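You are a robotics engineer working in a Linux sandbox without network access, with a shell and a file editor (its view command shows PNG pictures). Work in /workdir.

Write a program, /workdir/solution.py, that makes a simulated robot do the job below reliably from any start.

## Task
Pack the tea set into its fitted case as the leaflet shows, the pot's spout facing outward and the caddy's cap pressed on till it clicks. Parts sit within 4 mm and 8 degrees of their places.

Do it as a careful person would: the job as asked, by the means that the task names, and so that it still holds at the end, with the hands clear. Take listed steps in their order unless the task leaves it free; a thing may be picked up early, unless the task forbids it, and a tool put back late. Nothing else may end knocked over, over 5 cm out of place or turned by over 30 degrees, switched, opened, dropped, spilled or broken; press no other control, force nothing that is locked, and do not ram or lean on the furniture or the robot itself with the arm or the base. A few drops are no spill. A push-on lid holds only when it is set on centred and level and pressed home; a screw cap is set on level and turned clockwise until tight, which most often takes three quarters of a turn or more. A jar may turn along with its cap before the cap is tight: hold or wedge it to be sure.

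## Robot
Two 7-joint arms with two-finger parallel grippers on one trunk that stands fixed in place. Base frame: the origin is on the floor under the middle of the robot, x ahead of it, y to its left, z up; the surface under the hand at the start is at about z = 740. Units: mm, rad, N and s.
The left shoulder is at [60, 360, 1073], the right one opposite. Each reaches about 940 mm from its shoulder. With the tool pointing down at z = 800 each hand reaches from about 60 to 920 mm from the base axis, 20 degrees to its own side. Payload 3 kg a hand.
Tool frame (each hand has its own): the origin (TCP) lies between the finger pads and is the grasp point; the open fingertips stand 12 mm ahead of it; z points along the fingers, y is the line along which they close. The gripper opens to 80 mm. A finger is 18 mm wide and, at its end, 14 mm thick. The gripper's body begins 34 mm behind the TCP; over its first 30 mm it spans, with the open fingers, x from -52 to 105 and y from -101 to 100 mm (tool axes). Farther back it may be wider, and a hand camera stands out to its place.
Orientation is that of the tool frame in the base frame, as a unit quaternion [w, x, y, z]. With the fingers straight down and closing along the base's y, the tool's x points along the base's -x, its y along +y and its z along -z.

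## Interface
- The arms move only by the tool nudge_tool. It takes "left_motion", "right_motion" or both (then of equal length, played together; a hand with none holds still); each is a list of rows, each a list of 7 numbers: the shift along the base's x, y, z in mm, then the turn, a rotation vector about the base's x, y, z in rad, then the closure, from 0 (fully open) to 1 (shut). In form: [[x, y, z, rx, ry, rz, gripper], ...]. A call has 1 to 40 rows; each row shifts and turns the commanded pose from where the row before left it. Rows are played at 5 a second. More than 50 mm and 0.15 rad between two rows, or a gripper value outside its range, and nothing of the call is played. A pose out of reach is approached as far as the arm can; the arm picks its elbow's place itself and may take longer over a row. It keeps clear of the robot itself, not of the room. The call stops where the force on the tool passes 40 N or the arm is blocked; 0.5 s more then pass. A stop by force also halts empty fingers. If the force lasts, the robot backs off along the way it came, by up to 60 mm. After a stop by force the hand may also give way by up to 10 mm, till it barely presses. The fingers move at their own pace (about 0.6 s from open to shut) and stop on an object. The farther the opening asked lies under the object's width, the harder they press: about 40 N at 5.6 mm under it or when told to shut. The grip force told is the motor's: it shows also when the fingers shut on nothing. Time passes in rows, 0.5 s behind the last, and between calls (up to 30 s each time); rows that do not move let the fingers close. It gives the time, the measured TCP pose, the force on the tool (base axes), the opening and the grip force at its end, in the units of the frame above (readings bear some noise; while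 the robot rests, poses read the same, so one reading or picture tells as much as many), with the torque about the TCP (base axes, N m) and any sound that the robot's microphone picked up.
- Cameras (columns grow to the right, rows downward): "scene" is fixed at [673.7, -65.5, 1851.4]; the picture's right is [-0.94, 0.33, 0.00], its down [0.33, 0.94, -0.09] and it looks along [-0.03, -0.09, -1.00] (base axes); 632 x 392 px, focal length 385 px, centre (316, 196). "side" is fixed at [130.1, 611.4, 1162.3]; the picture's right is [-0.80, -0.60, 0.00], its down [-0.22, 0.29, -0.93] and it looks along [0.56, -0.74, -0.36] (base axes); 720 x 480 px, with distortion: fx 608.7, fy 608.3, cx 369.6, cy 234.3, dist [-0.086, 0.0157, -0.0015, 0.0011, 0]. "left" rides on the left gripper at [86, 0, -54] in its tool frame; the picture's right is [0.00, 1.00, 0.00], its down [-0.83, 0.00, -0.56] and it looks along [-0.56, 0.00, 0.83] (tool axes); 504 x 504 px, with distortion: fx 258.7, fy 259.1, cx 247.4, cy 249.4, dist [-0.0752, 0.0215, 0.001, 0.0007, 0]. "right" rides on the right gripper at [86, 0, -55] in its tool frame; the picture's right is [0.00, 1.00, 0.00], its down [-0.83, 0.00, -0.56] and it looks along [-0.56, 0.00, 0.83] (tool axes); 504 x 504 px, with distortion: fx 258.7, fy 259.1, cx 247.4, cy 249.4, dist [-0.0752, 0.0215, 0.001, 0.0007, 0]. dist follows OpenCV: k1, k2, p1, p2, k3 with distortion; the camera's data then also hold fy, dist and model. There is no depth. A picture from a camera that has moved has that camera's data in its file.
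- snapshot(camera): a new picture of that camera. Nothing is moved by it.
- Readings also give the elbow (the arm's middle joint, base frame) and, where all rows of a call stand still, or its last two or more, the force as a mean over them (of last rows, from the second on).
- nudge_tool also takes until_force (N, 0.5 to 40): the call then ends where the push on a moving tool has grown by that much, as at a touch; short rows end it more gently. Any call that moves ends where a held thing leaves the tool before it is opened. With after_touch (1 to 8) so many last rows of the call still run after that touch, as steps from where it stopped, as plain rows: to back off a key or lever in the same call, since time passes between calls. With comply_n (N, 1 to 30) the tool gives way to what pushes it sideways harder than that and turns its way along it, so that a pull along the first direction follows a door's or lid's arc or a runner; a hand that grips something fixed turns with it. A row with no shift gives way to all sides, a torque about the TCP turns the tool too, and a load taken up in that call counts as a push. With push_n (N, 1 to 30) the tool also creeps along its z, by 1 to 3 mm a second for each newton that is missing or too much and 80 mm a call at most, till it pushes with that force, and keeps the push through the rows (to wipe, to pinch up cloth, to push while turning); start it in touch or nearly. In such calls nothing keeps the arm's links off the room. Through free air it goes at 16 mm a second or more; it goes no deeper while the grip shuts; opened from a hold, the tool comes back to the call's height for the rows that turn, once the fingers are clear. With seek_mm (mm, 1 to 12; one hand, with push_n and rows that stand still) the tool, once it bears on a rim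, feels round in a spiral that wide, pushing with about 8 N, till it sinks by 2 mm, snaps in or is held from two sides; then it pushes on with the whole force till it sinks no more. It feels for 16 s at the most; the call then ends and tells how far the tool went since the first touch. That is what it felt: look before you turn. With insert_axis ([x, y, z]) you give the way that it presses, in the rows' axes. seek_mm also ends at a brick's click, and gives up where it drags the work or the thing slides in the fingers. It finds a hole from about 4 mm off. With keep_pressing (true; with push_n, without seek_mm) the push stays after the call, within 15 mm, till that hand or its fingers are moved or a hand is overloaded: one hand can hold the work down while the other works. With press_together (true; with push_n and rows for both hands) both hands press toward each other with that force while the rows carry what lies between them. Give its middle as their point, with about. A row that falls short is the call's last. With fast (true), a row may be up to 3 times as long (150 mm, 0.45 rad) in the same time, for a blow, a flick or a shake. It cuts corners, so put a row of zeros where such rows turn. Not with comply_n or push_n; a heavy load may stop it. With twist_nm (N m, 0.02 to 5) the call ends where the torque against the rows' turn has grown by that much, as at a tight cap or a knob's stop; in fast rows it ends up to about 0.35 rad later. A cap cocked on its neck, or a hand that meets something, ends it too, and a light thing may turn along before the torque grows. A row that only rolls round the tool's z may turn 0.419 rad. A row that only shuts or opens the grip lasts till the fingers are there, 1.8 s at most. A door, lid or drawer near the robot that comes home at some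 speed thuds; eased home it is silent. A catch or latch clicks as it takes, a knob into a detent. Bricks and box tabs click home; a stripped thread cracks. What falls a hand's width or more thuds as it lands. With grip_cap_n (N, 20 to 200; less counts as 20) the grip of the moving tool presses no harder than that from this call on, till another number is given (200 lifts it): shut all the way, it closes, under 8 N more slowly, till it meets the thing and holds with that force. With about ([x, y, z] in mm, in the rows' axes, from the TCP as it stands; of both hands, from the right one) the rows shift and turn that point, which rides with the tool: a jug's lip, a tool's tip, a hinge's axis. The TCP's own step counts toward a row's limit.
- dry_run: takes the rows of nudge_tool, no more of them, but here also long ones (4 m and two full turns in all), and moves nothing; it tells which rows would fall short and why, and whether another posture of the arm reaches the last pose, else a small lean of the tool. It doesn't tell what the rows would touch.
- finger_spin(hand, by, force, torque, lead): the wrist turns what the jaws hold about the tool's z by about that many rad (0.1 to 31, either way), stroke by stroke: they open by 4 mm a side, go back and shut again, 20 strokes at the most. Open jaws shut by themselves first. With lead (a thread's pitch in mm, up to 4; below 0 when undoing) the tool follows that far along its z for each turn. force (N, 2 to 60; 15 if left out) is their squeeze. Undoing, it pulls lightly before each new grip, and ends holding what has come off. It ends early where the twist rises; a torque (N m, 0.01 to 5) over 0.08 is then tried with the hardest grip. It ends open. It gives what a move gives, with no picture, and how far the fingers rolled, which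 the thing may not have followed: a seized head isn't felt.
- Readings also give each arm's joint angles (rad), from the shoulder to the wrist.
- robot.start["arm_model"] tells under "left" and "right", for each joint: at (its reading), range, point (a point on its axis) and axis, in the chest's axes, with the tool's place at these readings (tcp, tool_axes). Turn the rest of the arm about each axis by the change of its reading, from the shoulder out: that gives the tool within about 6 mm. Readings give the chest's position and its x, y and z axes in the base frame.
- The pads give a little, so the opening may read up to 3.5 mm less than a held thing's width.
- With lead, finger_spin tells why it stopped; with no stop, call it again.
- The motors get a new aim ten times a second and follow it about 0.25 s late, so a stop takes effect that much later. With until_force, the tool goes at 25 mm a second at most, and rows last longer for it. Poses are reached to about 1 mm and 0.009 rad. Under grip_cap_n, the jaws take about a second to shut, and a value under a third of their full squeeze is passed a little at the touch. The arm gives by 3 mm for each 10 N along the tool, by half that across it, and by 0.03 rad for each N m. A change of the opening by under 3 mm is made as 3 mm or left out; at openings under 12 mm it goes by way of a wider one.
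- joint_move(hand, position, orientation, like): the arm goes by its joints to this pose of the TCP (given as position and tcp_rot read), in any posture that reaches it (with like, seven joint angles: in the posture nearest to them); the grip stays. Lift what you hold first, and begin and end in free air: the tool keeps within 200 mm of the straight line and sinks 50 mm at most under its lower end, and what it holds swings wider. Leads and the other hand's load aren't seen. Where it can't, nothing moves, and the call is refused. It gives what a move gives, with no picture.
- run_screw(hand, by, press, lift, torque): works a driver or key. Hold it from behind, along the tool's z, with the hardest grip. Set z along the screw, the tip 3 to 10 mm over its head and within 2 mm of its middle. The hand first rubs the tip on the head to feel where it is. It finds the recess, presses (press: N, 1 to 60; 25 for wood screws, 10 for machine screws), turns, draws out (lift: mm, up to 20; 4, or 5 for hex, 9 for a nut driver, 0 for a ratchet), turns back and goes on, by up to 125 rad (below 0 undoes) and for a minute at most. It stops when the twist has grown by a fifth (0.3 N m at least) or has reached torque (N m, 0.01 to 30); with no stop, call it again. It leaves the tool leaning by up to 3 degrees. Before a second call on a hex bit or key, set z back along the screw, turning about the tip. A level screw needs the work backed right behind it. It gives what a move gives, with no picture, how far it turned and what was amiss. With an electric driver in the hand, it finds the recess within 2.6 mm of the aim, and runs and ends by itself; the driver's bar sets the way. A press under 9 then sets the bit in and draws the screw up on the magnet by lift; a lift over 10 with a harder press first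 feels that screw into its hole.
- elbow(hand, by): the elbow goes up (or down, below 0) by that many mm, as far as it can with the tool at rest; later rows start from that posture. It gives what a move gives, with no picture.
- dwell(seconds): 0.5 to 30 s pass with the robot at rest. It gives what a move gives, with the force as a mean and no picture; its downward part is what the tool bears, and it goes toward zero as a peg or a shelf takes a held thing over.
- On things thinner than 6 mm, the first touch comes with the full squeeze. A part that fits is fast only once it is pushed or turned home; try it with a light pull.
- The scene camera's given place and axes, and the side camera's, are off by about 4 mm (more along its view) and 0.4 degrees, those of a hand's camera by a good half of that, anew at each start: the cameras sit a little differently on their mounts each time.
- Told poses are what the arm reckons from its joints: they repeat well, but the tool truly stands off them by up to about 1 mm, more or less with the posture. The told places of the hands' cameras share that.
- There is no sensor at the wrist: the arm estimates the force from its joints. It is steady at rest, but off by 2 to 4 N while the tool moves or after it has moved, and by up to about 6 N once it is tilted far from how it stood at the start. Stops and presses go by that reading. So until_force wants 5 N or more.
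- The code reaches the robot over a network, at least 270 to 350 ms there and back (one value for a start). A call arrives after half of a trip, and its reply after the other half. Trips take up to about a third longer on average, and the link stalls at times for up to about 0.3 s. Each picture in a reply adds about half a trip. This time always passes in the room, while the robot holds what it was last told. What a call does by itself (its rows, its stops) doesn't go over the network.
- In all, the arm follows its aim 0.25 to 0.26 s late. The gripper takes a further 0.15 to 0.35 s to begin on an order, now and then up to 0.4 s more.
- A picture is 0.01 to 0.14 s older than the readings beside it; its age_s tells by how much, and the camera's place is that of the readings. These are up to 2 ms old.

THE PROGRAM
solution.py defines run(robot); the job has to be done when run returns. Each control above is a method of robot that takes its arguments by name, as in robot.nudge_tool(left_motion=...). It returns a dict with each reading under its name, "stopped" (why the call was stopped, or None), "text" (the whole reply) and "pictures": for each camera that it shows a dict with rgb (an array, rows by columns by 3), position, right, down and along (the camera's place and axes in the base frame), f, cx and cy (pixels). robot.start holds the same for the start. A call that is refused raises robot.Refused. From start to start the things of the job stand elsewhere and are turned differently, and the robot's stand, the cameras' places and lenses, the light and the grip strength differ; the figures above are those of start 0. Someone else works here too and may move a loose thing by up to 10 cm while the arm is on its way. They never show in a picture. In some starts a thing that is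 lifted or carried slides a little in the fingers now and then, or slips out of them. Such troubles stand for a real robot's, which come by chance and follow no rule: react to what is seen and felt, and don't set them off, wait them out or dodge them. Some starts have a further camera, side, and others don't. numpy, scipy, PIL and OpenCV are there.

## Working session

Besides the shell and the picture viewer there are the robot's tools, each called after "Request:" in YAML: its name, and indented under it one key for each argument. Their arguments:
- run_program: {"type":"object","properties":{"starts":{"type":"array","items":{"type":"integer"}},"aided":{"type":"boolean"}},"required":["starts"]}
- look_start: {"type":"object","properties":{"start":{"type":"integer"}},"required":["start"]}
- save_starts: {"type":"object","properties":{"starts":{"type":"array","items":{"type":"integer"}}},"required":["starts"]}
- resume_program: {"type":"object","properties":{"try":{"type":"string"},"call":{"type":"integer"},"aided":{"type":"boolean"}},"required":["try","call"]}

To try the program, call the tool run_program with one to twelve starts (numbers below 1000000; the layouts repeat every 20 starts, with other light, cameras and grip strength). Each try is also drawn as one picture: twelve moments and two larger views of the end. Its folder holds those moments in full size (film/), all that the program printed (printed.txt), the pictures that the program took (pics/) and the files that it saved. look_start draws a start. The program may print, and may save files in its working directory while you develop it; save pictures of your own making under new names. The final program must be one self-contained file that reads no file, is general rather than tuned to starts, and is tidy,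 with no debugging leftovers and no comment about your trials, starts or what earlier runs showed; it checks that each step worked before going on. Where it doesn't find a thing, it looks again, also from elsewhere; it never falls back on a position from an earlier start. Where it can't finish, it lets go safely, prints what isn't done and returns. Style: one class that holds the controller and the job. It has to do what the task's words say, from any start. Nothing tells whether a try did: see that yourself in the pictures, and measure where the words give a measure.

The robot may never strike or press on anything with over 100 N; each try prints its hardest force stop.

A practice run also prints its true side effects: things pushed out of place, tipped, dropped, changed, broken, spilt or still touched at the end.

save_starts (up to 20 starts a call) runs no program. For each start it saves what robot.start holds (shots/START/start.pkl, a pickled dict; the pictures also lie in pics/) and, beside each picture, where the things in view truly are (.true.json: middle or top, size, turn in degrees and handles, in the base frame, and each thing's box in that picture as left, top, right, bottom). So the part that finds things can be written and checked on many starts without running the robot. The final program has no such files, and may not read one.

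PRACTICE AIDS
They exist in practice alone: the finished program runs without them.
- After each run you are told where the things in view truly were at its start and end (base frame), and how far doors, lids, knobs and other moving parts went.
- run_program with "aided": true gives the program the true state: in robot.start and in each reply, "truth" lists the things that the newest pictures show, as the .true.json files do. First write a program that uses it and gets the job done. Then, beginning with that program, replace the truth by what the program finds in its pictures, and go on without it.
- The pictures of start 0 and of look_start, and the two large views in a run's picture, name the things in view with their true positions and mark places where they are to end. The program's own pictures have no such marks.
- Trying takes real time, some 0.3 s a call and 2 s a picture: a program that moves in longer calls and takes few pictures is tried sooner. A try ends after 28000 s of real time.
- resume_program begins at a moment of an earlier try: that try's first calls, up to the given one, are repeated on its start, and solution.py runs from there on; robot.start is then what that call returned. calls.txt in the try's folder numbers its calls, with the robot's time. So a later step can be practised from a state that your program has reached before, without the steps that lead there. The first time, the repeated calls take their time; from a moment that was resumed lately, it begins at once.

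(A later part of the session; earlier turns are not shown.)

```bash
cd /workdir; cat src/p4.py
```

```text
# ---------------------------------------------------------------- finding things

# Tints, less the foam's tint in the same camera: mean and spread.
PAINTS = {'foam': [(0, 0, 0), (0.14, 0.14, 0.6)], 'paper': [(-0.82, 0.02, 1.2), (0.1, 0.12, 0.4)],
          'clay': [(-0.4, -0.12, 0.1), (0.07, 0.08, 0.55)], 'green': [(-1.02, -0.05, 0.3), (0.09, 0.1, 0.8)],
          'glaze': [(-0.84, 0.01, 0.7), (0.08, 0.08, 0.6)], 'blue': [(-1.2, 0.65, -0.3), (0.3, 0.25, 0.7)],
          'brass': [(-0.55, -0.65, 0.2), (0.12, 0.3, 0.8)], 'steel': [(-0.74, 0, 0.3), (0.1, 0.16, 0.7)],
          'bamboo': [(-0.59, -0.38, 0.65), (0.08, 0.11, 0.45)], 'cane': [(-0.52, -0.42, 0.7), (0.08, 0.12, 0.4)],
          'cleft': [(-0.33, -0.9, -0.3), (0.17, 0.25, 0.7)],
          'bristle': [(-0.66, -0.07, 0), (0.09, 0.12, 0.5)], 'shade': [(-0.7, -0.1, -0.3), (0.5, 0.5, 1.0)]}
GREEN_NOT_BAMBOO = np.array([-1, 1.55, 0])
USUAL_FOAM = np.array([0.9, -0.2, 3.85])
EDGE_DIRECTIONS = 8
TILE = 36.0
LEAN = 20
LEAST_SUPPORT, GOOD_SUPPORT = 0.4, 0.62
# How far aside and how high the foot of a part may be that has caught on the rim of its place.
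CATCHES = ((3, 0), (0, 6), (0, 12), (6, 6), (9, 9), (12, 12))


def tint(rgb):
    """log(red / green), log(blue / green) and log(brightness)."""
    return np.log(rgb + 4) @ np.array([[1, 0, 1 / 3], [-1, -1, 1 / 3], [0, 1, 1 / 3]], np.float32)


def likeness(tints, paint):
    mean, spread = np.array(PAINTS[paint], np.float32)
    return 1 / (1 + (np.sum(((tints - mean) / spread) ** 2, -1) / 4) ** 2)


def facing_skin(shape, eye, count):
    """Numbers of up to count surface samples that face the eye (in the shape's frame)."""
    numbers = np.flatnonzero(np.sum(unit(eye - shape.skin) * shape.normals, 1) > 0.35)
    numbers = numbers[np.linspace(0, len(numbers) - 1, min(count, len(numbers))).astype(int)]
    return numbers[~hidden(shape, eye, shape.skin[numbers])]


def tints_of(view, shape, frame, blockers, count):
    """The tints that the view shows at surface samples of the shape, and the paints of these."""
    numbers = facing_skin(shape, carry(inverse(frame), view.camera[:3, 3]), count)
    numbers = numbers[in_sight(view, carry(frame, shape.skin[numbers]), blockers)]
    return tint(look_up(view.rgb, project(view, carry(frame, shape.skin[numbers])))) - view.foam, shape.paints[numbers]


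def support(shape, frame, views, blockers=(), odds=1.0):
    """How well the views bear out a shape at a pose: shares of matching edges and colour, mm of edge seen."""
    seen, matched, colours = 1e-6, 0.0, []
    for view in views:
        numbers, weights = edges_in_sight(view, shape, frame, blockers)
        if len(numbers):
            offsets, strengths, slopes = match_edges(view, carry(frame, shape.points[numbers]),
                                                     shape.tangents[numbers] @ frame[:3, :3].T, 1.5)
            slack = 0.6 + 0.4 * np.linalg.norm(slopes, axis=1)
            matched += weights @ (sureness(strengths) * np.exp(-0.5 * (offsets / slack) ** 2))
            seen += weights.sum()
            tints, paints = tints_of(view, shape, frame, blockers, 60)
            colours += [likeness(tints[paints == paint], paint) for paint in set(paints)]
    colour = np.concatenate(colours).mean() if colours else 0.0
    return Record(edges=matched / seen, colour=colour, seen=seen,
                  score=odds * matched / (seen + 15) * min(1, 0.15 + 1.15 * colour))


def best_plate(shape, paint, frames, views):
    """The frame at which the plate covers its paint in the views and has none of it round its border."""
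    border = subdivide(shape.corners, np.roll(shape.corners, -1, 0), 20.0)[0]
    inside = shape.skin[np.random.default_rng(0).choice(len(shape.skin), 150)]
    points = np.vstack([border * 0.95, inside, border * 1.1])
    signs = np.r_[np.ones(len(border) + len(inside)), -np.ones(len(border)) * 2]
    frames = np.array(frames)
    world = points @ frames[:, :3, :3].transpose(0, 2, 1) + frames[:, None, :3, 3]
    scores = sum(look_up((likeness(tint(view.rgb) - view.foam, paint) - 0.3) * view.free, project(view, world)) @ signs
                 for view in views)
    return frames[np.argmax(scores)]


def match_case(case, views):
    """The pose within about 100 mm and 35 degrees of the given one at which the case covers the views' foam."""
    for shifts, yaws in ((np.arange(-96, 97, 12), np.arange(-32, 33, 8)), (np.arange(-12, 13, 3), np.arange(-8, 9, 2))):
        frames = [case @ pose((x, y, 0), turn(Z, yaw)) for x, y, yaw in product(shifts, shifts, yaws)]
        case = best_plate(CASE, 'foam', frames, views)
    return case


def spot_case(view):
    """The case's rough pose, or None where the view does not show it."""
    points = np.array(list(product(np.arange(250, 1000, 5), np.arange(-600, 600, 5), [CASE_TOP])))
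    foam = look_up(likeness(tint(view.rgb) - view.foam, 'foam') * view.free, project(view, points)) > 0.5
    if foam.sum() < 500:
        return None
    case = match_case(pose(np.median(points[foam], 0)), [view])
    case = align_case(fit(CASE, case, [view], (20, 20, 1, 1e-4, 1e-4, 5), (6, 6, 4, 3, 2, 2)), view)
    level = pose((*case[:2, 3], CASE_TOP), turn(Z, np.degrees(np.arctan2(case[1, 0], case[0, 0]))))
    return level if support(CASE, case, [view]).edges > 0.55 else None


def find_bench(case, views):
    """The case with the tray under it and the leaflet behind it."""
    tray = fit(TRAY, case @ pose((6.5, 0, -CASE_HEIGHT)), views, (20, 20, 0.001, 1e-4, 1e-4, 3), (10, 8, 6, 4, 2, 2),
               [(CASE, case)])
    slope = pose(rotation=turn(Y, -LEAFLET_SLOPE)) @ pose(LEAFLET_OUTLINE[0, 0] * X)
    feet = [case @ pose((x, y, -CASE_HEIGHT - TRAY_THICKNESS), turn(Z, yaw))
            for x, y, yaw in product(range(130, 260, 10), range(-180, 181, 15), range(-12, 13, 4))]
    leaflet = best_plate(LEAFLET, 'paper', [foot @ slope for foot in feet], views)
    return Record(case=case, tray=tray, leaflet=fit(LEAFLET, leaflet, views, (10, 10, 3, 1, 1, 4), (10, 8, 6, 4, 2, 2)))


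def standing(kind, rotation):
    """The pose in which a part so turned touches a level surface with its middle over the origin."""
    shape = SHAPES[kind]
    return pose([*-(rotation @ shape.middle)[:2], -(shape.corners @ rotation[2]).min()], rotation)


@cache
def likely_poses(kind, fallen):
    """Groups of poses over the origin: those in which the part rests or, if it has fallen, any at all.

    A bar on its side looks much like any long edge, so it counts as fallen.
    """
    symmetry, groups = KINDS[kind].symmetry, []
    if fallen:
        turns, lifts = Rotation.random(2400, 0).as_matrix(), np.linspace(-28, 40, 2400)
        groups += np.split(np.array([raised(standing(kind, each), lift) for each, lift in zip(turns, lifts)]), 6)
    yaw_step = (240 if kind in BARS else 600) / SHAPES[kind].radius
    for tilt in KINDS[kind].rests + ((LEAN,) if symmetry == ROUND else ()):
        if fallen == (kind in BARS and tilt != 0):
            yaws = np.arange(0, 360 / (symmetry if tilt % 180 == 0 else 1), yaw_step)
            frames = np.array([standing(kind, turn(Z, yaw) @ turn(X, tilt)) for yaw in yaws])
            groups += np.array_split(frames, 4 if LEAN < abs(tilt) < 180 or kind in BARS else 1)
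    return groups


@cache
def template(kind, direction):
    """Edge samples, their tangents, surface samples and their paints' numbers as seen from a direction."""
    shape = SHAPES[kind]
    eye = shape.middle + 270 * unit(np.array(direction, float))
    numbers, weights = outline(shape, eye)
    numbers = numbers[np.searchsorted(np.cumsum(weights), (np.arange(40) + 0.5) / 40 * weights.sum())]
    skin = facing_skin(shape, eye, 60)
    skin = skin[np.linspace(0, len(skin) - 1, 16).astype(int)]
    return (np.vstack([shape.points[numbers], shape.skin[skin]]), shape.tangents[numbers],
            [list(PAINTS).index(paint) for paint in shape.paints[skin]])


def evidence(view, plain):
    """Maps (0 to 255) of how well each pixel bears out an edge of each direction, and then each paint."""
    normals = ring(1, 2 * EDGE_DIRECTIONS)[:EDGE_DIRECTIONS].astype(np.float32)
    ceiling = np.where(cv2.erode(plain, np.ones((3, 3))), 1, 0.3).astype(np.float32)
    edges = [cv2.dilate(sureness(contrast(view.tensor, normal) / 1.5), np.ones((3, 3))) for normal in normals]
    edges = [np.minimum(cv2.GaussianBlur(edge, (0, 0), 1.2), ceiling) for edge in edges]
    tints = tint(cv2.blur(view.rgb, (3, 3))) - view.foam
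    return (255 * np.where(view.free, edges + [likeness(tints, paint) for paint in PAINTS], 0.3)).astype(np.uint8)


def match_templates(view, maps, kind, frames, steps):
    """Scores of a kind of part in one view, for each of the frames shifted by each of the steps."""
    eyes = np.einsum('ni,nij->nj', view.camera[:3, 3] - frames[:, :3, 3], frames[:, :3, :3]) - SHAPES[kind].middle
    points, tangents, paints = map(np.array, zip(*[template(kind, tuple(direction))
                                                   for direction in np.rint(5 * unit(eyes)).astype(int).tolist()]))
    points, tangents = (vectors @ frames[:, :3, :3].transpose(0, 2, 1) for vectors in (points, tangents))
    points += frames[:, None, :3, 3]
    pixels = project(view, points)
    along = project(view, points[:, :40] + tangents) - pixels[:, :40]
    directions = np.rint(np.arctan2(along[..., 0], -along[..., 1]) / np.pi * EDGE_DIRECTIONS).astype(int)
    layers = np.hstack([directions % EDGE_DIRECTIONS, EDGE_DIRECTIONS + paints])
    middle = points.mean((0, 1))
    shifts = np.rint(project(view, middle + steps) - project(view, middle)).astype(int) @ [1, maps.shape[2]]
    pixels = np.rint(pixels).astype(int)
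    places = np.ravel_multi_index((layers, pixels[..., 1], pixels[..., 0]), maps.shape, mode='clip')
    values = maps.take(places[..., None] + shifts, mode='clip')
    return values[:, :40].mean(1) / 255 * (0.2 + 0.8 * values[:, 40:].mean(1) / 255)


def proposals(views, plain, kinds, spots, bench, fallen):
    """Roughly placed parts that rest near the spots; edges count where the views in plain are free."""
    maps = [evidence(view, other.free) for view, other in zip(views, plain)]
    pixels = [project(view, spots + 15 * Z) for view in views]
    chosen = [best_views(views, spot + 15 * Z, 3) for spot in spots]
    grid = np.array(list(product(*[np.arange(1.5 - TILE / 2, TILE / 2, 3)] * 2, [0])))

    def peaks(layers, blur, window):
        """For each view, the strongest patch of the layers near each spot."""
        return np.array([look_up(cv2.dilate(cv2.blur(each[layers].max(0), (blur, blur)), np.ones((window, window))), at)
                         for each, at in zip(maps, pixels)]) / 255

    busy = peaks(slice(EDGE_DIRECTIONS), 31, 31)
    for kind in kinds:
        paints = set(SHAPES[kind].paints) - {'shade'}
        coloured = peaks([EDGE_DIRECTIONS + list(PAINTS).index(paint) for paint in paints], 9, 55)
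        for number, (spot, seeing) in enumerate(zip(spots, chosen)):
            if seeing and busy[seeing, number].mean() > 0.3 and coloured[seeing, number].mean() > 0.45:
                steps = grid + (ground(bench, spot + grid) - spot[2])[:, None] * Z
                for group in likely_poses(kind, fallen):
                    frames = pose(spot) @ group
                    scores = np.mean([match_templates(views[k], maps[k], kind, frames, steps) for k in seeing], 0)
                    frame, step = np.unravel_index(np.argmax(scores), scores.shape)
                    yield Record(kind=kind, frame=pose(steps[step]) @ frames[frame], score=scores[frame, step])


def middle_of(part):
    return carry(part.frame, SHAPES[part.kind].middle)


def tilt_of(frame):
    return angle_between(frame[:3, 2], Z)


def best_views(views, point, count):
    """Numbers of the views that show the point best."""
    offsets = [np.linalg.norm(project(view, point) - view.centre) for view in views]
    costs = [np.linalg.norm(view.camera[:3, 3] - point) * (1 + (off / 300) ** 2) for view, off in zip(views, offsets)]
    return [k for k in np.argsort(costs) if look_up(views[k].free, project(views[k], point))][:count]


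def floor(bench, points):
    """Height of the table or the tray under the points."""
    return bench.tray[2, 3] - TRAY_THICKNESS * (depth_in(TRAY_OUTLINE, carry(inverse(bench.tray), points)) < 0)


def depth_in_case(bench, points):
    return depth_in(CASE_OUTLINE, carry(inverse(bench.case), points))


def on_table(bench, point):
    return depth_in(TABLE_OUTLINE, carry(inverse(bench.tray), [point]))[0] > 15


def ground(bench, points):
    """Height of the table, the tray or the case under the points."""
    return np.where(depth_in_case(bench, points) > 0, bench.case[2, 3], floor(bench, points))


def spots_round(bench, centre, reach):
    """Points on the bench, a tile apart, within a reach (along x and y) of a centre and clear of the leaflet."""
    lines = [middle + np.arange(-half, half + 1, TILE) for middle, half in zip(centre, reach)]
    spots = np.array(list(product(*lines, [0])))
    spots[:, 2] = ground(bench, spots)
    on_leaflet = carry(inverse(bench.leaflet), spots)
    return spots[(on_leaflet[:, 2] > 10) | (np.abs(on_leaflet[:, 1]) > LEAFLET_OUTLINE[0, 1] + 20)]


def tipped_to(frame, tilt, centre):
    """The frame turned the shortest way about its point centre till its z stands at the tilt."""
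    rotation = turn(unit(np.cross(frame[:3, 2], Z)), tilt_of(frame) - tilt) @ frame[:3, :3]
    return pose(carry(frame, centre) - rotation @ centre, rotation)


def nearest_rest(kind, tilt):
    return min(np.abs(KINDS[kind].rests), key=lambda rest: abs(rest - tilt))


def rested(kind, frame, bench):
    """The nearest pose in which the part lies still on a level surface."""
    shape = SHAPES[kind]
    frame = tipped_to(frame, nearest_rest(kind, tilt_of(frame)), shape.middle)
    corners = carry(frame, shape.corners)
    return pose(Z * (ground(bench, carry(frame, [shape.middle]))[0] - corners[:, 2].min())) @ frame


def refine(kind, frame, views, blockers, bench, reaches=(5, 4, 3, 2, 1.5, 1.5)):
    """A part fitted to the views from a rough pose: lying still, unless it clearly leans on something."""
    shape = SHAPES[kind]
    still = fit(shape, rested(kind, frame, bench), views, (10, 10, 0.6, 0.1, 0.1, 15), reaches, blockers)
    leaning = fit(shape, frame, views, (10, 10, 5, 10, 10, 15), reaches, blockers)
    corners = carry(leaning, shape.corners)
    afloat = abs(np.min(corners[:, 2] - ground(bench, corners))) > 4 and depth_in_case(bench, corners).max() < 0
    fits = [Record(kind=kind, frame=each, still=each is still, support=support(shape, each, views, blockers, odds))
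            for each, odds in ((still, 1.0), (leaning, 0.7 if afloat else 0.9))]
    return max(fits, key=lambda part: part.support.score)


def lookalikes(kind, frame):
    """The pose itself and the turned or upended ones in which the part looks much the same."""
    centre = pose(SHAPES[kind].middle * Z)
    return [frame @ centre @ pose(rotation=turn(Z, yaw) @ turn(X, roll)) @ inverse(centre)
            for yaw, roll in [(0, 0), *KINDS[kind].lookalikes]]


def polish(part, views, blockers, bench):
    """The best fit near a part's pose; several views also decide between the poses that look alike."""
    def best(frames):
        fits = [refine(part.kind, frame, views, blockers, bench, (4, 3, 2, 1.5)) for frame in frames]
        return max(fits + [part], key=lambda each: each.support.score * (1 + 0.06 * each.frame[2, 2]))

    spread = np.r_[4, 4, 2, np.full(3, 4 / SHAPES[part.kind].radius)]
    jolts = np.random.default_rng(0).normal(0, spread, (3, 5, 6))
    for stage in range(4):
        if stage % 3 == 0 and len(views) > 1:
            part = best(lookalikes(part.kind, part.frame))
        if stage % 3 == 0 and part.kind in BARS:
            part = best([part.frame @ pose(shift * X) for shift in (-24, -16, -8, 8, 16, 24)])
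        if part.support.score > GOOD_SUPPORT or stage == 3:
            return part
        part = best([twisted(part.frame, jolt) for jolt in jolts[stage]])


def fit_at_goal(kind, goal, views, blockers):
    """The support and the pose of a part that sits at a goal, is turned there, or has caught on the rim."""
    def fitted(start, spread, odds):
        frame = fit(SHAPES[kind], start, views, spread, (5, 4, 3, 2, 1.5, 1.5), blockers)
        return support(SHAPES[kind], frame, views, blockers, odds), frame

    turned = [each for each in lookalikes(kind, goal)[1:] if tilt_of(each) < 45]
    fits = [fitted(goal, (2, 2, 2, 2, 2, 4), 1.0)] + [fitted(each, (2, 2, 2, 2, 2, 4), 0.92) for each in turned]
    if max(seen.edges for seen, _ in fits) < 0.8:
        for side, (shift, rise) in product(np.c_[ring(1, 8), np.zeros(8)], CATCHES):
            tilt = np.degrees(np.arctan2(rise, (SHAPES[kind].corners @ side).max()))
            start = goal @ pose(shift * side + rise * Z, turn(np.cross(side, Z), tilt))
            fits.append(fitted(start, (5, 5, 4, 8, 8, 6), 0.85))
    return max(fits, key=lambda each: each[0].score)


def lip_turn(view, jug):
    """By how many degrees a jug is turned from a pose, going by the green that shows from above round its sieve."""
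    angles, radii = np.radians(np.arange(-45, 46)), JUG_LIP[0] + np.linspace(-2, 2, 9)[:, None]
    spots = np.stack(np.broadcast_arrays(radii * np.cos(angles), radii * np.sin(angles), JUG_LIP[2]), -1)
    tints = tint(sample(view.rgb, project(view, carry(jug, spots)))) - view.foam
    green = np.maximum(tints @ GREEN_NOT_BAMBOO - 0.4, 0).sum(0)
    return np.degrees(green @ angles / (green.sum() + 0.2))


def overlaps(part, others):
    """Whether much of the part's surface touches or enters one of the others; its underside may rest on them."""
    shape = SHAPES[part.kind]
    some = slice(None, None, len(shape.skin) // 60)
    points, exposed = carry(part.frame, shape.skin[some]), shape.normals[some] @ part.frame[2, :3] > -0.7
    for other in others:
        if np.linalg.norm(middle_of(other) - middle_of(part)) < shape.radius + SHAPES[other.kind].radius:
            gaps = SHAPES[other.kind].tree.query(carry(inverse(other.frame), points), distance_upper_bound=6)[0]
            if np.mean(exposed & (gaps < 6)) > 0.25:
                return True
    return False


def without_bench(view, bench):
    """The view less the long edges of the tray, the case and the leaflet, which could pass for a part's."""
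    free = view.free.copy()
    for frame, border, z in [(bench.tray, TRAY_OUTLINE, 0), (bench.tray, TRAY_OUTLINE, -TRAY_THICKNESS),
                             (bench.case, CASE_OUTLINE, 0), (bench.case, CASE_OUTLINE, -CASE_HEIGHT),
                             (bench.case, FOAM_OUTLINE, 0), (bench.leaflet, LEAFLET_OUTLINE, 0)]:
        corners = carry(frame, np.c_[border, np.full(len(border), z)])
        points = subdivide(corners, np.roll(corners, -1, 0), 10.0)[0]
        cv2.polylines(free, [np.rint(project(view, points)).astype(np.int32)], True, 0, 3)
    return Record(**{**vars(view), 'free': free})


def search(wanted, views, spots, known, bench, fallen=False):
    """Parts of the wanted kinds (a list with one entry for each part) that lie near the spots."""
    masked = [without_bench(view, bench) for view in views]
    rough = list(proposals(views, masked, set(wanted), spots, bench, fallen))
    blockers = [(CASE, bench.case)] + [(SHAPES[part.kind], part.frame) for part in known]
    found, doubtful = [], []

    def looks_at(part):
        return [masked[k] for k in best_views(views, middle_of(part), 4)]

    def room_for(part):
        middle = middle_of(part)
        return (wanted.count(part.kind) > sum(other.kind == part.kind for other in found) and on_table(bench, middle)
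                and abs(depth_in_case(bench, [middle])[0]) > 8 and not overlaps(part, known + found))

    def consider(part):
        part = polish(part, looks_at(part), blockers, bench)
        if part.support.score > LEAST_SUPPORT and room_for(part):
            found.append(part)
            blockers.append((SHAPES[part.kind], part.frame))

    for kind in KINDS:
        tried = []
        for part in sorted((each for each in rough if each.kind == kind), key=lambda each: -each.score)[:300]:
            repeats = sum(np.linalg.norm(middle_of(other) - middle_of(part)) < 25
                          and angle_between(other.frame[:3, 2], part.frame[:3, 2]) < 45 for other in tried)
            if part.score > 0.25 and len(tried) < 30 + 4 * wanted.count(kind) and repeats < 3 and room_for(part):
                tried.append(part)
                part = refine(kind, part.frame, looks_at(part), blockers, bench)
                if part.support.score > GOOD_SUPPORT:
                    consider(part)
                else:
                    doubtful.append(part)
    for part in sorted(doubtful, key=lambda each: -each.support.score):
        if part.support.score > 0.25 and room_for(part):
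            consider(part)
    return found
```

```bash
cd /workdir; cat src/p5.py
```

```text
# ---------------------------------------------------------------- planning

SIDES = {'left': 1, 'right': -1}
SHOULDER = np.array([60.0, 360.0])
DOWN = np.diag([-1.0, 1.0, -1.0])
CAMERA_LEAN = 34.2
SHORTEST_REACH, LONGEST_REACH = 315.0, 800.0
WIDEST_TWIST, WIDEST_LEAN = 140.0, 84.0
PITCHES = (0, -18, 18, -27, 27, -38, 38, -46, 46, -54, 54)
STEEP = 35.0
ARM_RADIUS = 115.0
RELEASE = 4.5
MEETING = np.array([510.0, 0.0, 960.0])
# Where the two hands hold a bar that is passed on, from its middle.
GIVING_END, TAKING_END = (22, 0, 9.3), (-42, 0, 6.5)


def other_hand(hand):
    return next(other for other in SIDES if other != hand)


def from_shoulder(hand, point):
    return point[:2] - SHOULDER * [1, SIDES[hand]]


def heading_of(hand, tool):
    """The tool's turn about the vertical, and how far that is from the middle of the wrist's range."""
    ahead, aside = from_shoulder(hand, tool[:3, 3])
    middle = np.degrees(np.arctan2(aside, ahead)) - 45 * SIDES[hand]
    _, _, z, w = Rotation.from_matrix(tool[:3, :3] @ DOWN).as_quat()
    twist = (np.degrees(2 * np.arctan2(z, w)) - middle + 180) % 360 - 180
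    return middle + twist, twist


def lean_of(tool):
    return angle_between(tool[:3, 2], -Z)


def path(hand, start, end, stride, swing=0.12):
    """Tool poses along a straight line, turning the way round that the wrist allows."""
    def state(tool):
        heading = heading_of(hand, tool)[0]
        lean = Rotation.from_matrix(turn(Z, -heading) @ tool[:3, :3] @ DOWN).as_rotvec()
        return np.r_[tool[:3, 3], np.radians(heading), lean]

    first, change = state(start), state(end) - state(start)
    count = max(np.linalg.norm(change[:3]) / stride, (abs(change[3]) + np.linalg.norm(change[4:])) / swing, 1)
    states = first + np.linspace(0, 1, int(np.ceil(count - 1e-6)) + 1)[1:, None] * change
    return [pose(each[:3], turn(Z, np.degrees(each[3])) @ Rotation.from_rotvec(each[4:]).as_matrix() @ DOWN)
            for each in states]


def looking(camera, tilt, heading, mount):
    """The tool pose that puts its camera at a place, with its view tilted from straight down."""
    rotation = turn(Z, heading) @ turn(Y, CAMERA_LEAN - tilt) @ DOWN
    return pose(camera - rotation @ mount[:3, 3], rotation)


def strain(hand, tool):
    """How awkward a pose is for the arm; infinite where it is out of reach."""
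    distance = np.linalg.norm(from_shoulder(hand, carry(tool, -230 * Z)))
    twist, lean = abs(heading_of(hand, tool)[1]), lean_of(tool)
    across, outward = -SIDES[hand] * tool[1, 3], tool[:2, 2] @ unit(from_shoulder(hand, tool[:3, 3]))
    if not SHORTEST_REACH < distance < LONGEST_REACH or twist > WIDEST_TWIST or lean > WIDEST_LEAN + 3 or across > 300:
        return np.inf
    excess = np.maximum([(distance - 640) / 110, (345 - distance) / 30, twist / 130, (across - 150) / 100,
                         (outward - 0.55) / 0.25], 0)
    return excess @ excess + lean / 25


def walls(border, heights):
    corners = np.c_[border, np.zeros(len(border))]
    points = subdivide(corners, np.roll(corners, -1, 0), 4.0)[0]
    return np.vstack([points + height * Z for height in heights])


def obstacles(bench, parts):
    """Points on everything that stands on the table."""
    case = np.vstack([CASE.skin, CASE.points, walls(CASE_OUTLINE, range(0, -int(CASE_HEIGHT), -6))])
    clouds = [carry(bench.case, case), carry(bench.leaflet, LEAFLET.skin)]
    return np.vstack(clouds + [carry(part.frame, SHAPES[part.kind].skin[::2]) for part in parts])


def clearance(tool, boxes, cloud):
    """The least distance, up to 20, between the points and boxes that ride with the tool."""
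    local, least = carry(inverse(tool), cloud), 20.0
    local = local[np.all((local > boxes[:, 0].min(0) - least) & (local < boxes[:, 1].max(0) + least), 1)]
    for low, high in boxes:
        outside = np.maximum(low - local, local - high)
        outside = outside[(outside[:, 0] < least) & (outside[:, 1] < least) & (outside[:, 2] < least)]
        distances = np.linalg.norm(np.maximum(outside, 0), axis=1) + np.minimum(outside.max(1, initial=-99), 0)
        least = distances.min(initial=least)
    return least


def headroom(tool, boxes, bench):
    """The least height of the boxes over the table and the tray."""
    corners = carry(tool, box_corners(boxes))
    return np.min(corners[:, 2] - floor(bench, corners))


def crowding(tool, boxes, cloud, bench, least):
    """How tight a pose is for the hand; infinite where it has less room than the least."""
    height = headroom(tool, boxes, bench) - lean_of(tool) / 25
    room = clearance(tool, boxes, cloud) if height > 1 else -1
    return 6 / (room + 1) + 2 / height if room > least else np.inf


def crossing_height(start, end):
    """The least height at which a hand goes across from over one pose to over another."""
    steep = max(lean_of(start), lean_of(end)) > STEEP
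    return CASE_TOP + 170 if steep else min(max(start[2, 3], end[2, 3]), CASE_TOP + 130)


def at_least(tool, height):
    return raised(tool, max(height - tool[2, 3], 0))


def route(hand, start, end, boxes, cloud, bench, stride):
    """Poses that lead up from the start and across to over the end, as low as the way is clear."""
    for height in np.arange(crossing_height(start, end), 1200, 12):
        first, last = at_least(start, height), at_least(end, height)
        if all(headroom(tool, boxes, bench) > 12 and clearance(tool, boxes, cloud) > 12
               for tool in [first] + path(hand, first, last, 25, 0.2)):
            return path(hand, start, first, stride / 2) + [first] + path(hand, first, last, stride)
    raise RuntimeError('no clear way for the hand')


def between_pads(kind, tool, margin=0):
    """The points of a part that lie between the pads, in the frame of a tool that is given in the part's."""
    local = carry(inverse(tool), np.vstack([SHAPES[kind].skin, SHAPES[kind].corners]))
    return local[(np.abs(local[:, 0]) < 9 + margin) & (np.abs(local[:, 2] - 1.5) < 10.5 + margin)]


def fits_round(kind, tool, width):
    return clearance(tool, hand_boxes(width + 6, width + 6), SHAPES[kind].skin) > 2


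@cache
def packing_grips(kind):
    """Ways to hold a part for packing it: the tool's pose in the part's frame and the width between the pads."""
    grips = []
    for azimuth, pitch, (deeper, risk) in product(KINDS[kind].azimuths, (0, -20, 20), ((4, 0), (0, 0.5), (-2, 3))):
        rotation = turn(Z, azimuth) @ turn(Y, pitch) @ DOWN
        tool = pose(KINDS[kind].hold * Z + (KINDS[kind].reach + deeper - FINGERTIP) * rotation[:, 2], rotation)
        width = 2 * np.abs(between_pads(kind, tool)[:, 1]).max()
        askew = abs((azimuth + 90) % 180 - 90) if KINDS[kind].symmetry == 1 else 0
        if fits_round(kind, tool, width):
            grips.append(Record(tool=tool, width=width, cost=risk + askew / 60))
    return grips


def relay_grips(part, rolls):
    """Ways to hold a part as it lies; the more opposite and square the spots under the pads, the better."""
    kind, frame = part.kind, part.frame
    axis = frame[:3, 2] if tilt_of(frame) % 177 > 3 and KINDS[kind].symmetry != 1 else frame[:3, 0]
    first, aside = np.degrees(np.arctan2(axis[1], axis[0])), 0.4 * SHAPES[kind].radius
    centre, bottom = carry(frame, SHAPES[kind].middle * Z), carry(frame, SHAPES[kind].corners)[:, 2].min()
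    for heading, roll, pitch, x, z in product(range(0, 360, 15), rolls, PITCHES, (0, -aside, aside), range(0, -25, -4)):
        rotation = turn(Z, first + heading) @ turn(X, roll) @ turn(Y, pitch) @ DOWN
        tool = pose(centre + rotation @ (x, 0, z), rotation)
        tips = carry(tool, [(-9, 0, FINGERTIP), (9, 0, FINGERTIP)])[:, 2].min()
        tool = inverse(frame) @ raised(tool, max(bottom + 2 + abs(pitch) / 25 - tips, 0))
        inner, points, outer = (between_pads(kind, tool, margin) for margin in (-3, 0, 3))
        if len(inner) > 10:
            low, high = points[:, 1].min(), points[:, 1].max()
            one, other = points[points[:, 1] < low + 1, ::2], points[points[:, 1] > high - 1, ::2]
            width, tool = high - low, tool @ pose((low + high) / 2 * Y)
            skew = cKDTree(one).query(other)[0].min() / max(width, 12)
            slope = (np.ptp(outer[:, 1]) - np.ptp(inner[:, 1])) / 12
            if 5 < width < 71 and skew < 0.5 and slope < 1 and fits_round(kind, tool, width):
                shaky = skew > 0.25 or slope > min((FINGERTIP - points[:, 2].min()) / 20, 0.5)
                yield Record(tool=tool, width=width, cost=np.hypot(x, z) / 12 + 10 * skew + 4 * slope + 15 * shaky)


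def end_grips(kind, end):
    """Ways to hold a bar at a place along it, leaning outward; upright is the like grip from its top."""
    middle = pose(SHAPES[kind].middle * Z)
    for roll, azimuth in product(range(0, 360, 90), (0, 180)):
        leaning = pose(end, turn(Y, np.copysign(20, end[0])) @ turn(Z, azimuth) @ DOWN)
        tool = middle @ pose(rotation=turn(X, roll)) @ leaning
        yield Record(tool=tool, upright=middle @ leaning, width=np.ptp(between_pads(kind, tool)[:, 1]), cost=0)


def uprighted(kind, grip):
    """The pose over the origin from which a grip lets the part go best, to end upright on a level, and its cost."""
    held, stances = inverse(grip.tool)[:3, :3], []
    ideal = np.degrees(np.arctan2(held[0, 2], -held[2, 2]))
    corners = carry(grip.tool, box_corners(hand_boxes(grip.width, grip.width + 12)))
    for pitch in [*np.clip(ideal, *np.outer((-1, 1), np.linspace(WIDEST_LEAN, 60, 5))), *PITCHES]:
        frame = standing(kind, turn(Y, pitch) @ DOWN @ held)
        drop = max(1.2 + abs(pitch) / 25 - carry(frame, corners)[:, 2].min(), 0)
        rest, height = nearest_rest(kind, tilt_of(frame) + 18), carry(frame, SHAPES[kind].middle)[2]
        stances.append((raised(frame, drop), rest / 6 + tilt_of(frame) / 8 + drop / 3 + height / 40))
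    return min(stances, key=lambda each: each[1])


def squared(grip, planned):
    """A part's pose in the hand after the pads have centred it and turned it square to themselves."""
    across = grip[:3, :3] @ planned[:3, 1]
    rotation = turn(unit(np.cross(across, Y)), angle_between(across, Y)) @ grip[:3, :3]
    return pose(carry(grip, planned[:3, 3]) * [1, 0, 1] - rotation @ planned[:3, 3], rotation)


def pick_options(part, grips, hands, cloud, bench):
    """The grips for which there is room round the part, with the hand, the opening and the cost of each."""
    corners = carry(part.frame, SHAPES[part.kind].corners)
    sunk = np.clip(np.max(floor(bench, corners) - corners[:, 2]), 0, 2.5)
    for grip in grips:
        tool = raised(part.frame @ grip.tool, sunk)
        able = [hand for hand in hands if strain(hand, tool) < np.inf]
        if able and abs(tool[2, 1]) < 0.45:
            for play, least, fear in ((16, 2, 0), (9, 2, 1.5), (5, 0.5, 4)):
                opening = min(grip.width + play, FULL_GAP)
                boxes = hand_boxes(grip.width, opening)
                cost = crowding(tool, boxes, cloud, bench, least)
                if cost < np.inf and clearance(raised(tool, 22), boxes, cloud) > least:
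                    cost += grip.cost + fear + 8 * abs(tool[2, 1])
                    yield from (Record(part=part, hand=hand, grip=grip, pick=raised(tool, -sunk), opening=opening,
                                       cost=cost + strain(hand, tool)) for hand in able)
                    break


def letting_go(tool, width, cloud, bench, highest=5):
    """The least height over a pose at which the fingers have room to open, and its cost."""
    for drop in range(highest + 1):
        cost = crowding(raised(tool, drop), hand_boxes(width - 1, width + RELEASE), cloud, bench, 0.3)
        if cost < np.inf:
            return drop, min(cost, 3) + drop / 2
    return 0, np.inf


def plans(picks, goals, cloud, bench, way):
    """Picks paired with the goals that their grips allow, the best first; goals(grip) gives (frame, cost)."""
    costs, paired = {}, []
    for pick in picks:
        for goal, extra in goals(pick.grip):
            tool = goal @ pick.grip.tool
            key = (pick.hand, *np.round(tool[:3].ravel(), 2))
            if key not in costs:
                costs[key] = strain(pick.hand, tool)
                if costs[key] < np.inf:
                    costs[key] += letting_go(tool, pick.grip.width, cloud, bench)[1]
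            if costs[key] < np.inf:
                swing = abs(heading_of(pick.hand, tool)[0] - heading_of(pick.hand, pick.pick)[0]) / 300
                cost = pick.cost + costs[key] + extra + swing
                paired.append(Record(**{**vars(pick), 'cost': cost}, goal=goal, place=tool, way=way))
    return sorted(paired, key=lambda plan: plan.cost)


def spins(kind, goal, count=24):
    """The goal in each of up to count turns about its own z that leave the part as it was."""
    count = min(KINDS[kind].symmetry, count)
    return [goal @ pose(rotation=turn(Z, 360 * k / count)) for k in range(count)]


def free_spots(part, goal, cloud, bench):
    """A few level, open places to set a part down on its way to a goal, each with its cost."""
    spots = spots_round(bench, bench.tray[:2, 3] - (55, 0), (162, 486))
    radius = np.linalg.norm(SHAPES[part.kind].corners[:, :2], axis=1).max()
    room = cKDTree(cloud[:, :2]).query(spots[:, :2])[0] - radius
    reach = np.linalg.norm([from_shoulder(hand, goal[:3, 3]) for hand in SIDES], axis=1)
    taker = list(SIDES)[np.argmin(reach)]
    chosen = []
    for spot, free in zip(spots, room):
        level = abs(depth_in(TRAY_OUTLINE, carry(inverse(bench.tray), [spot]))[0]) > radius + 5
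        if free > 18 and level and depth_in_case(bench, [spot])[0] < 0:
            far = max(np.linalg.norm(from_shoulder(taker, spot)) - 660, 0)
            chosen.append((spot, 40 / min(free, 60) + (far / 50) ** 2 + np.linalg.norm(spot - middle_of(part)) / 250))
    return sorted(chosen, key=lambda each: each[1])[:6]


def packing_plans(picks, kind, goal, cloud, bench):
    goals = [(each, 0) for each in spins(kind, goal)]
    return plans(picks, lambda grip: goals, cloud, bench, 'pack')


def direct_plans(part, goal, hands, cloud, bench):
    """Ways to take a part straight to its goal."""
    picks = pick_options(part, packing_grips(part.kind), hands, cloud, bench)
    return packing_plans(picks, part.kind, goal, cloud, bench)


def set_down_plans(picks, part, goal, cloud, bench):
    """Ways to stand a part on a free spot, as upright as can be and turned so that it can go on to its goal."""
    spots, onward = free_spots(part, goal, cloud, bench), []
    for pick in picks:
        pick.grip.stance, cost = uprighted(part.kind, pick.grip)
        pick.cost += cost
    if KINDS[part.kind].symmetry == 1:
        onward = packing_plans([Record(hand=hand, grip=grip, pick=goal @ grip.tool, cost=grip.cost) for hand, grip in
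                                product(SIDES, packing_grips(part.kind))], part.kind, goal, cloud, bench)[:20]

    def goals(grip):
        for (spot, cost), yaw in product(spots, range(0, 360, 45)):
            frame = pose(spot, turn(Z, yaw)) @ grip.stance
            yield frame, cost + min([12] + [plan.cost + strain(plan.hand, frame @ plan.grip.tool) for plan in onward])

    return plans(sorted(picks, key=lambda pick: pick.cost)[:24], goals, cloud, bench, 'relay')


def reaching_in(hand, tool):
    """How well a tool points down and toward the other hand, with its camera on the robot's side."""
    return tool[:3, 2] @ (0, -SIDES[hand], -1) - tool[0, 0]


def passing_plans(part, _goal, hands, cloud, bench):
    """Ways to take a bar and hold it out to the other hand."""
    frames = [pose(MEETING, turn(Z, yaw) @ turn(X, roll)) for yaw, roll in product((0, 180), range(45, 360, 90))]
    for pick in pick_options(part, end_grips(part.kind, GIVING_END), hands, cloud, bench):
        goal = max(frames, key=lambda frame: reaching_in(pick.hand, frame @ pick.grip.tool))
        yield Record(**vars(pick), goal=goal, place=goal @ pick.grip.tool, way='pass')


def relay_plans(part, goal, hands, cloud, bench):
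    """Ways to take a part that can't go straight to its goal and stand it somewhere better."""
    picks = list(pick_options(part, [*packing_grips(part.kind), *relay_grips(part, [0])], hands, cloud, bench))
    if all(pick.cost > 7 for pick in picks):
        picks += pick_options(part, relay_grips(part, [-12, 12, -24, 24]), hands, cloud, bench)
    return set_down_plans(picks, part, goal, cloud, bench)
```

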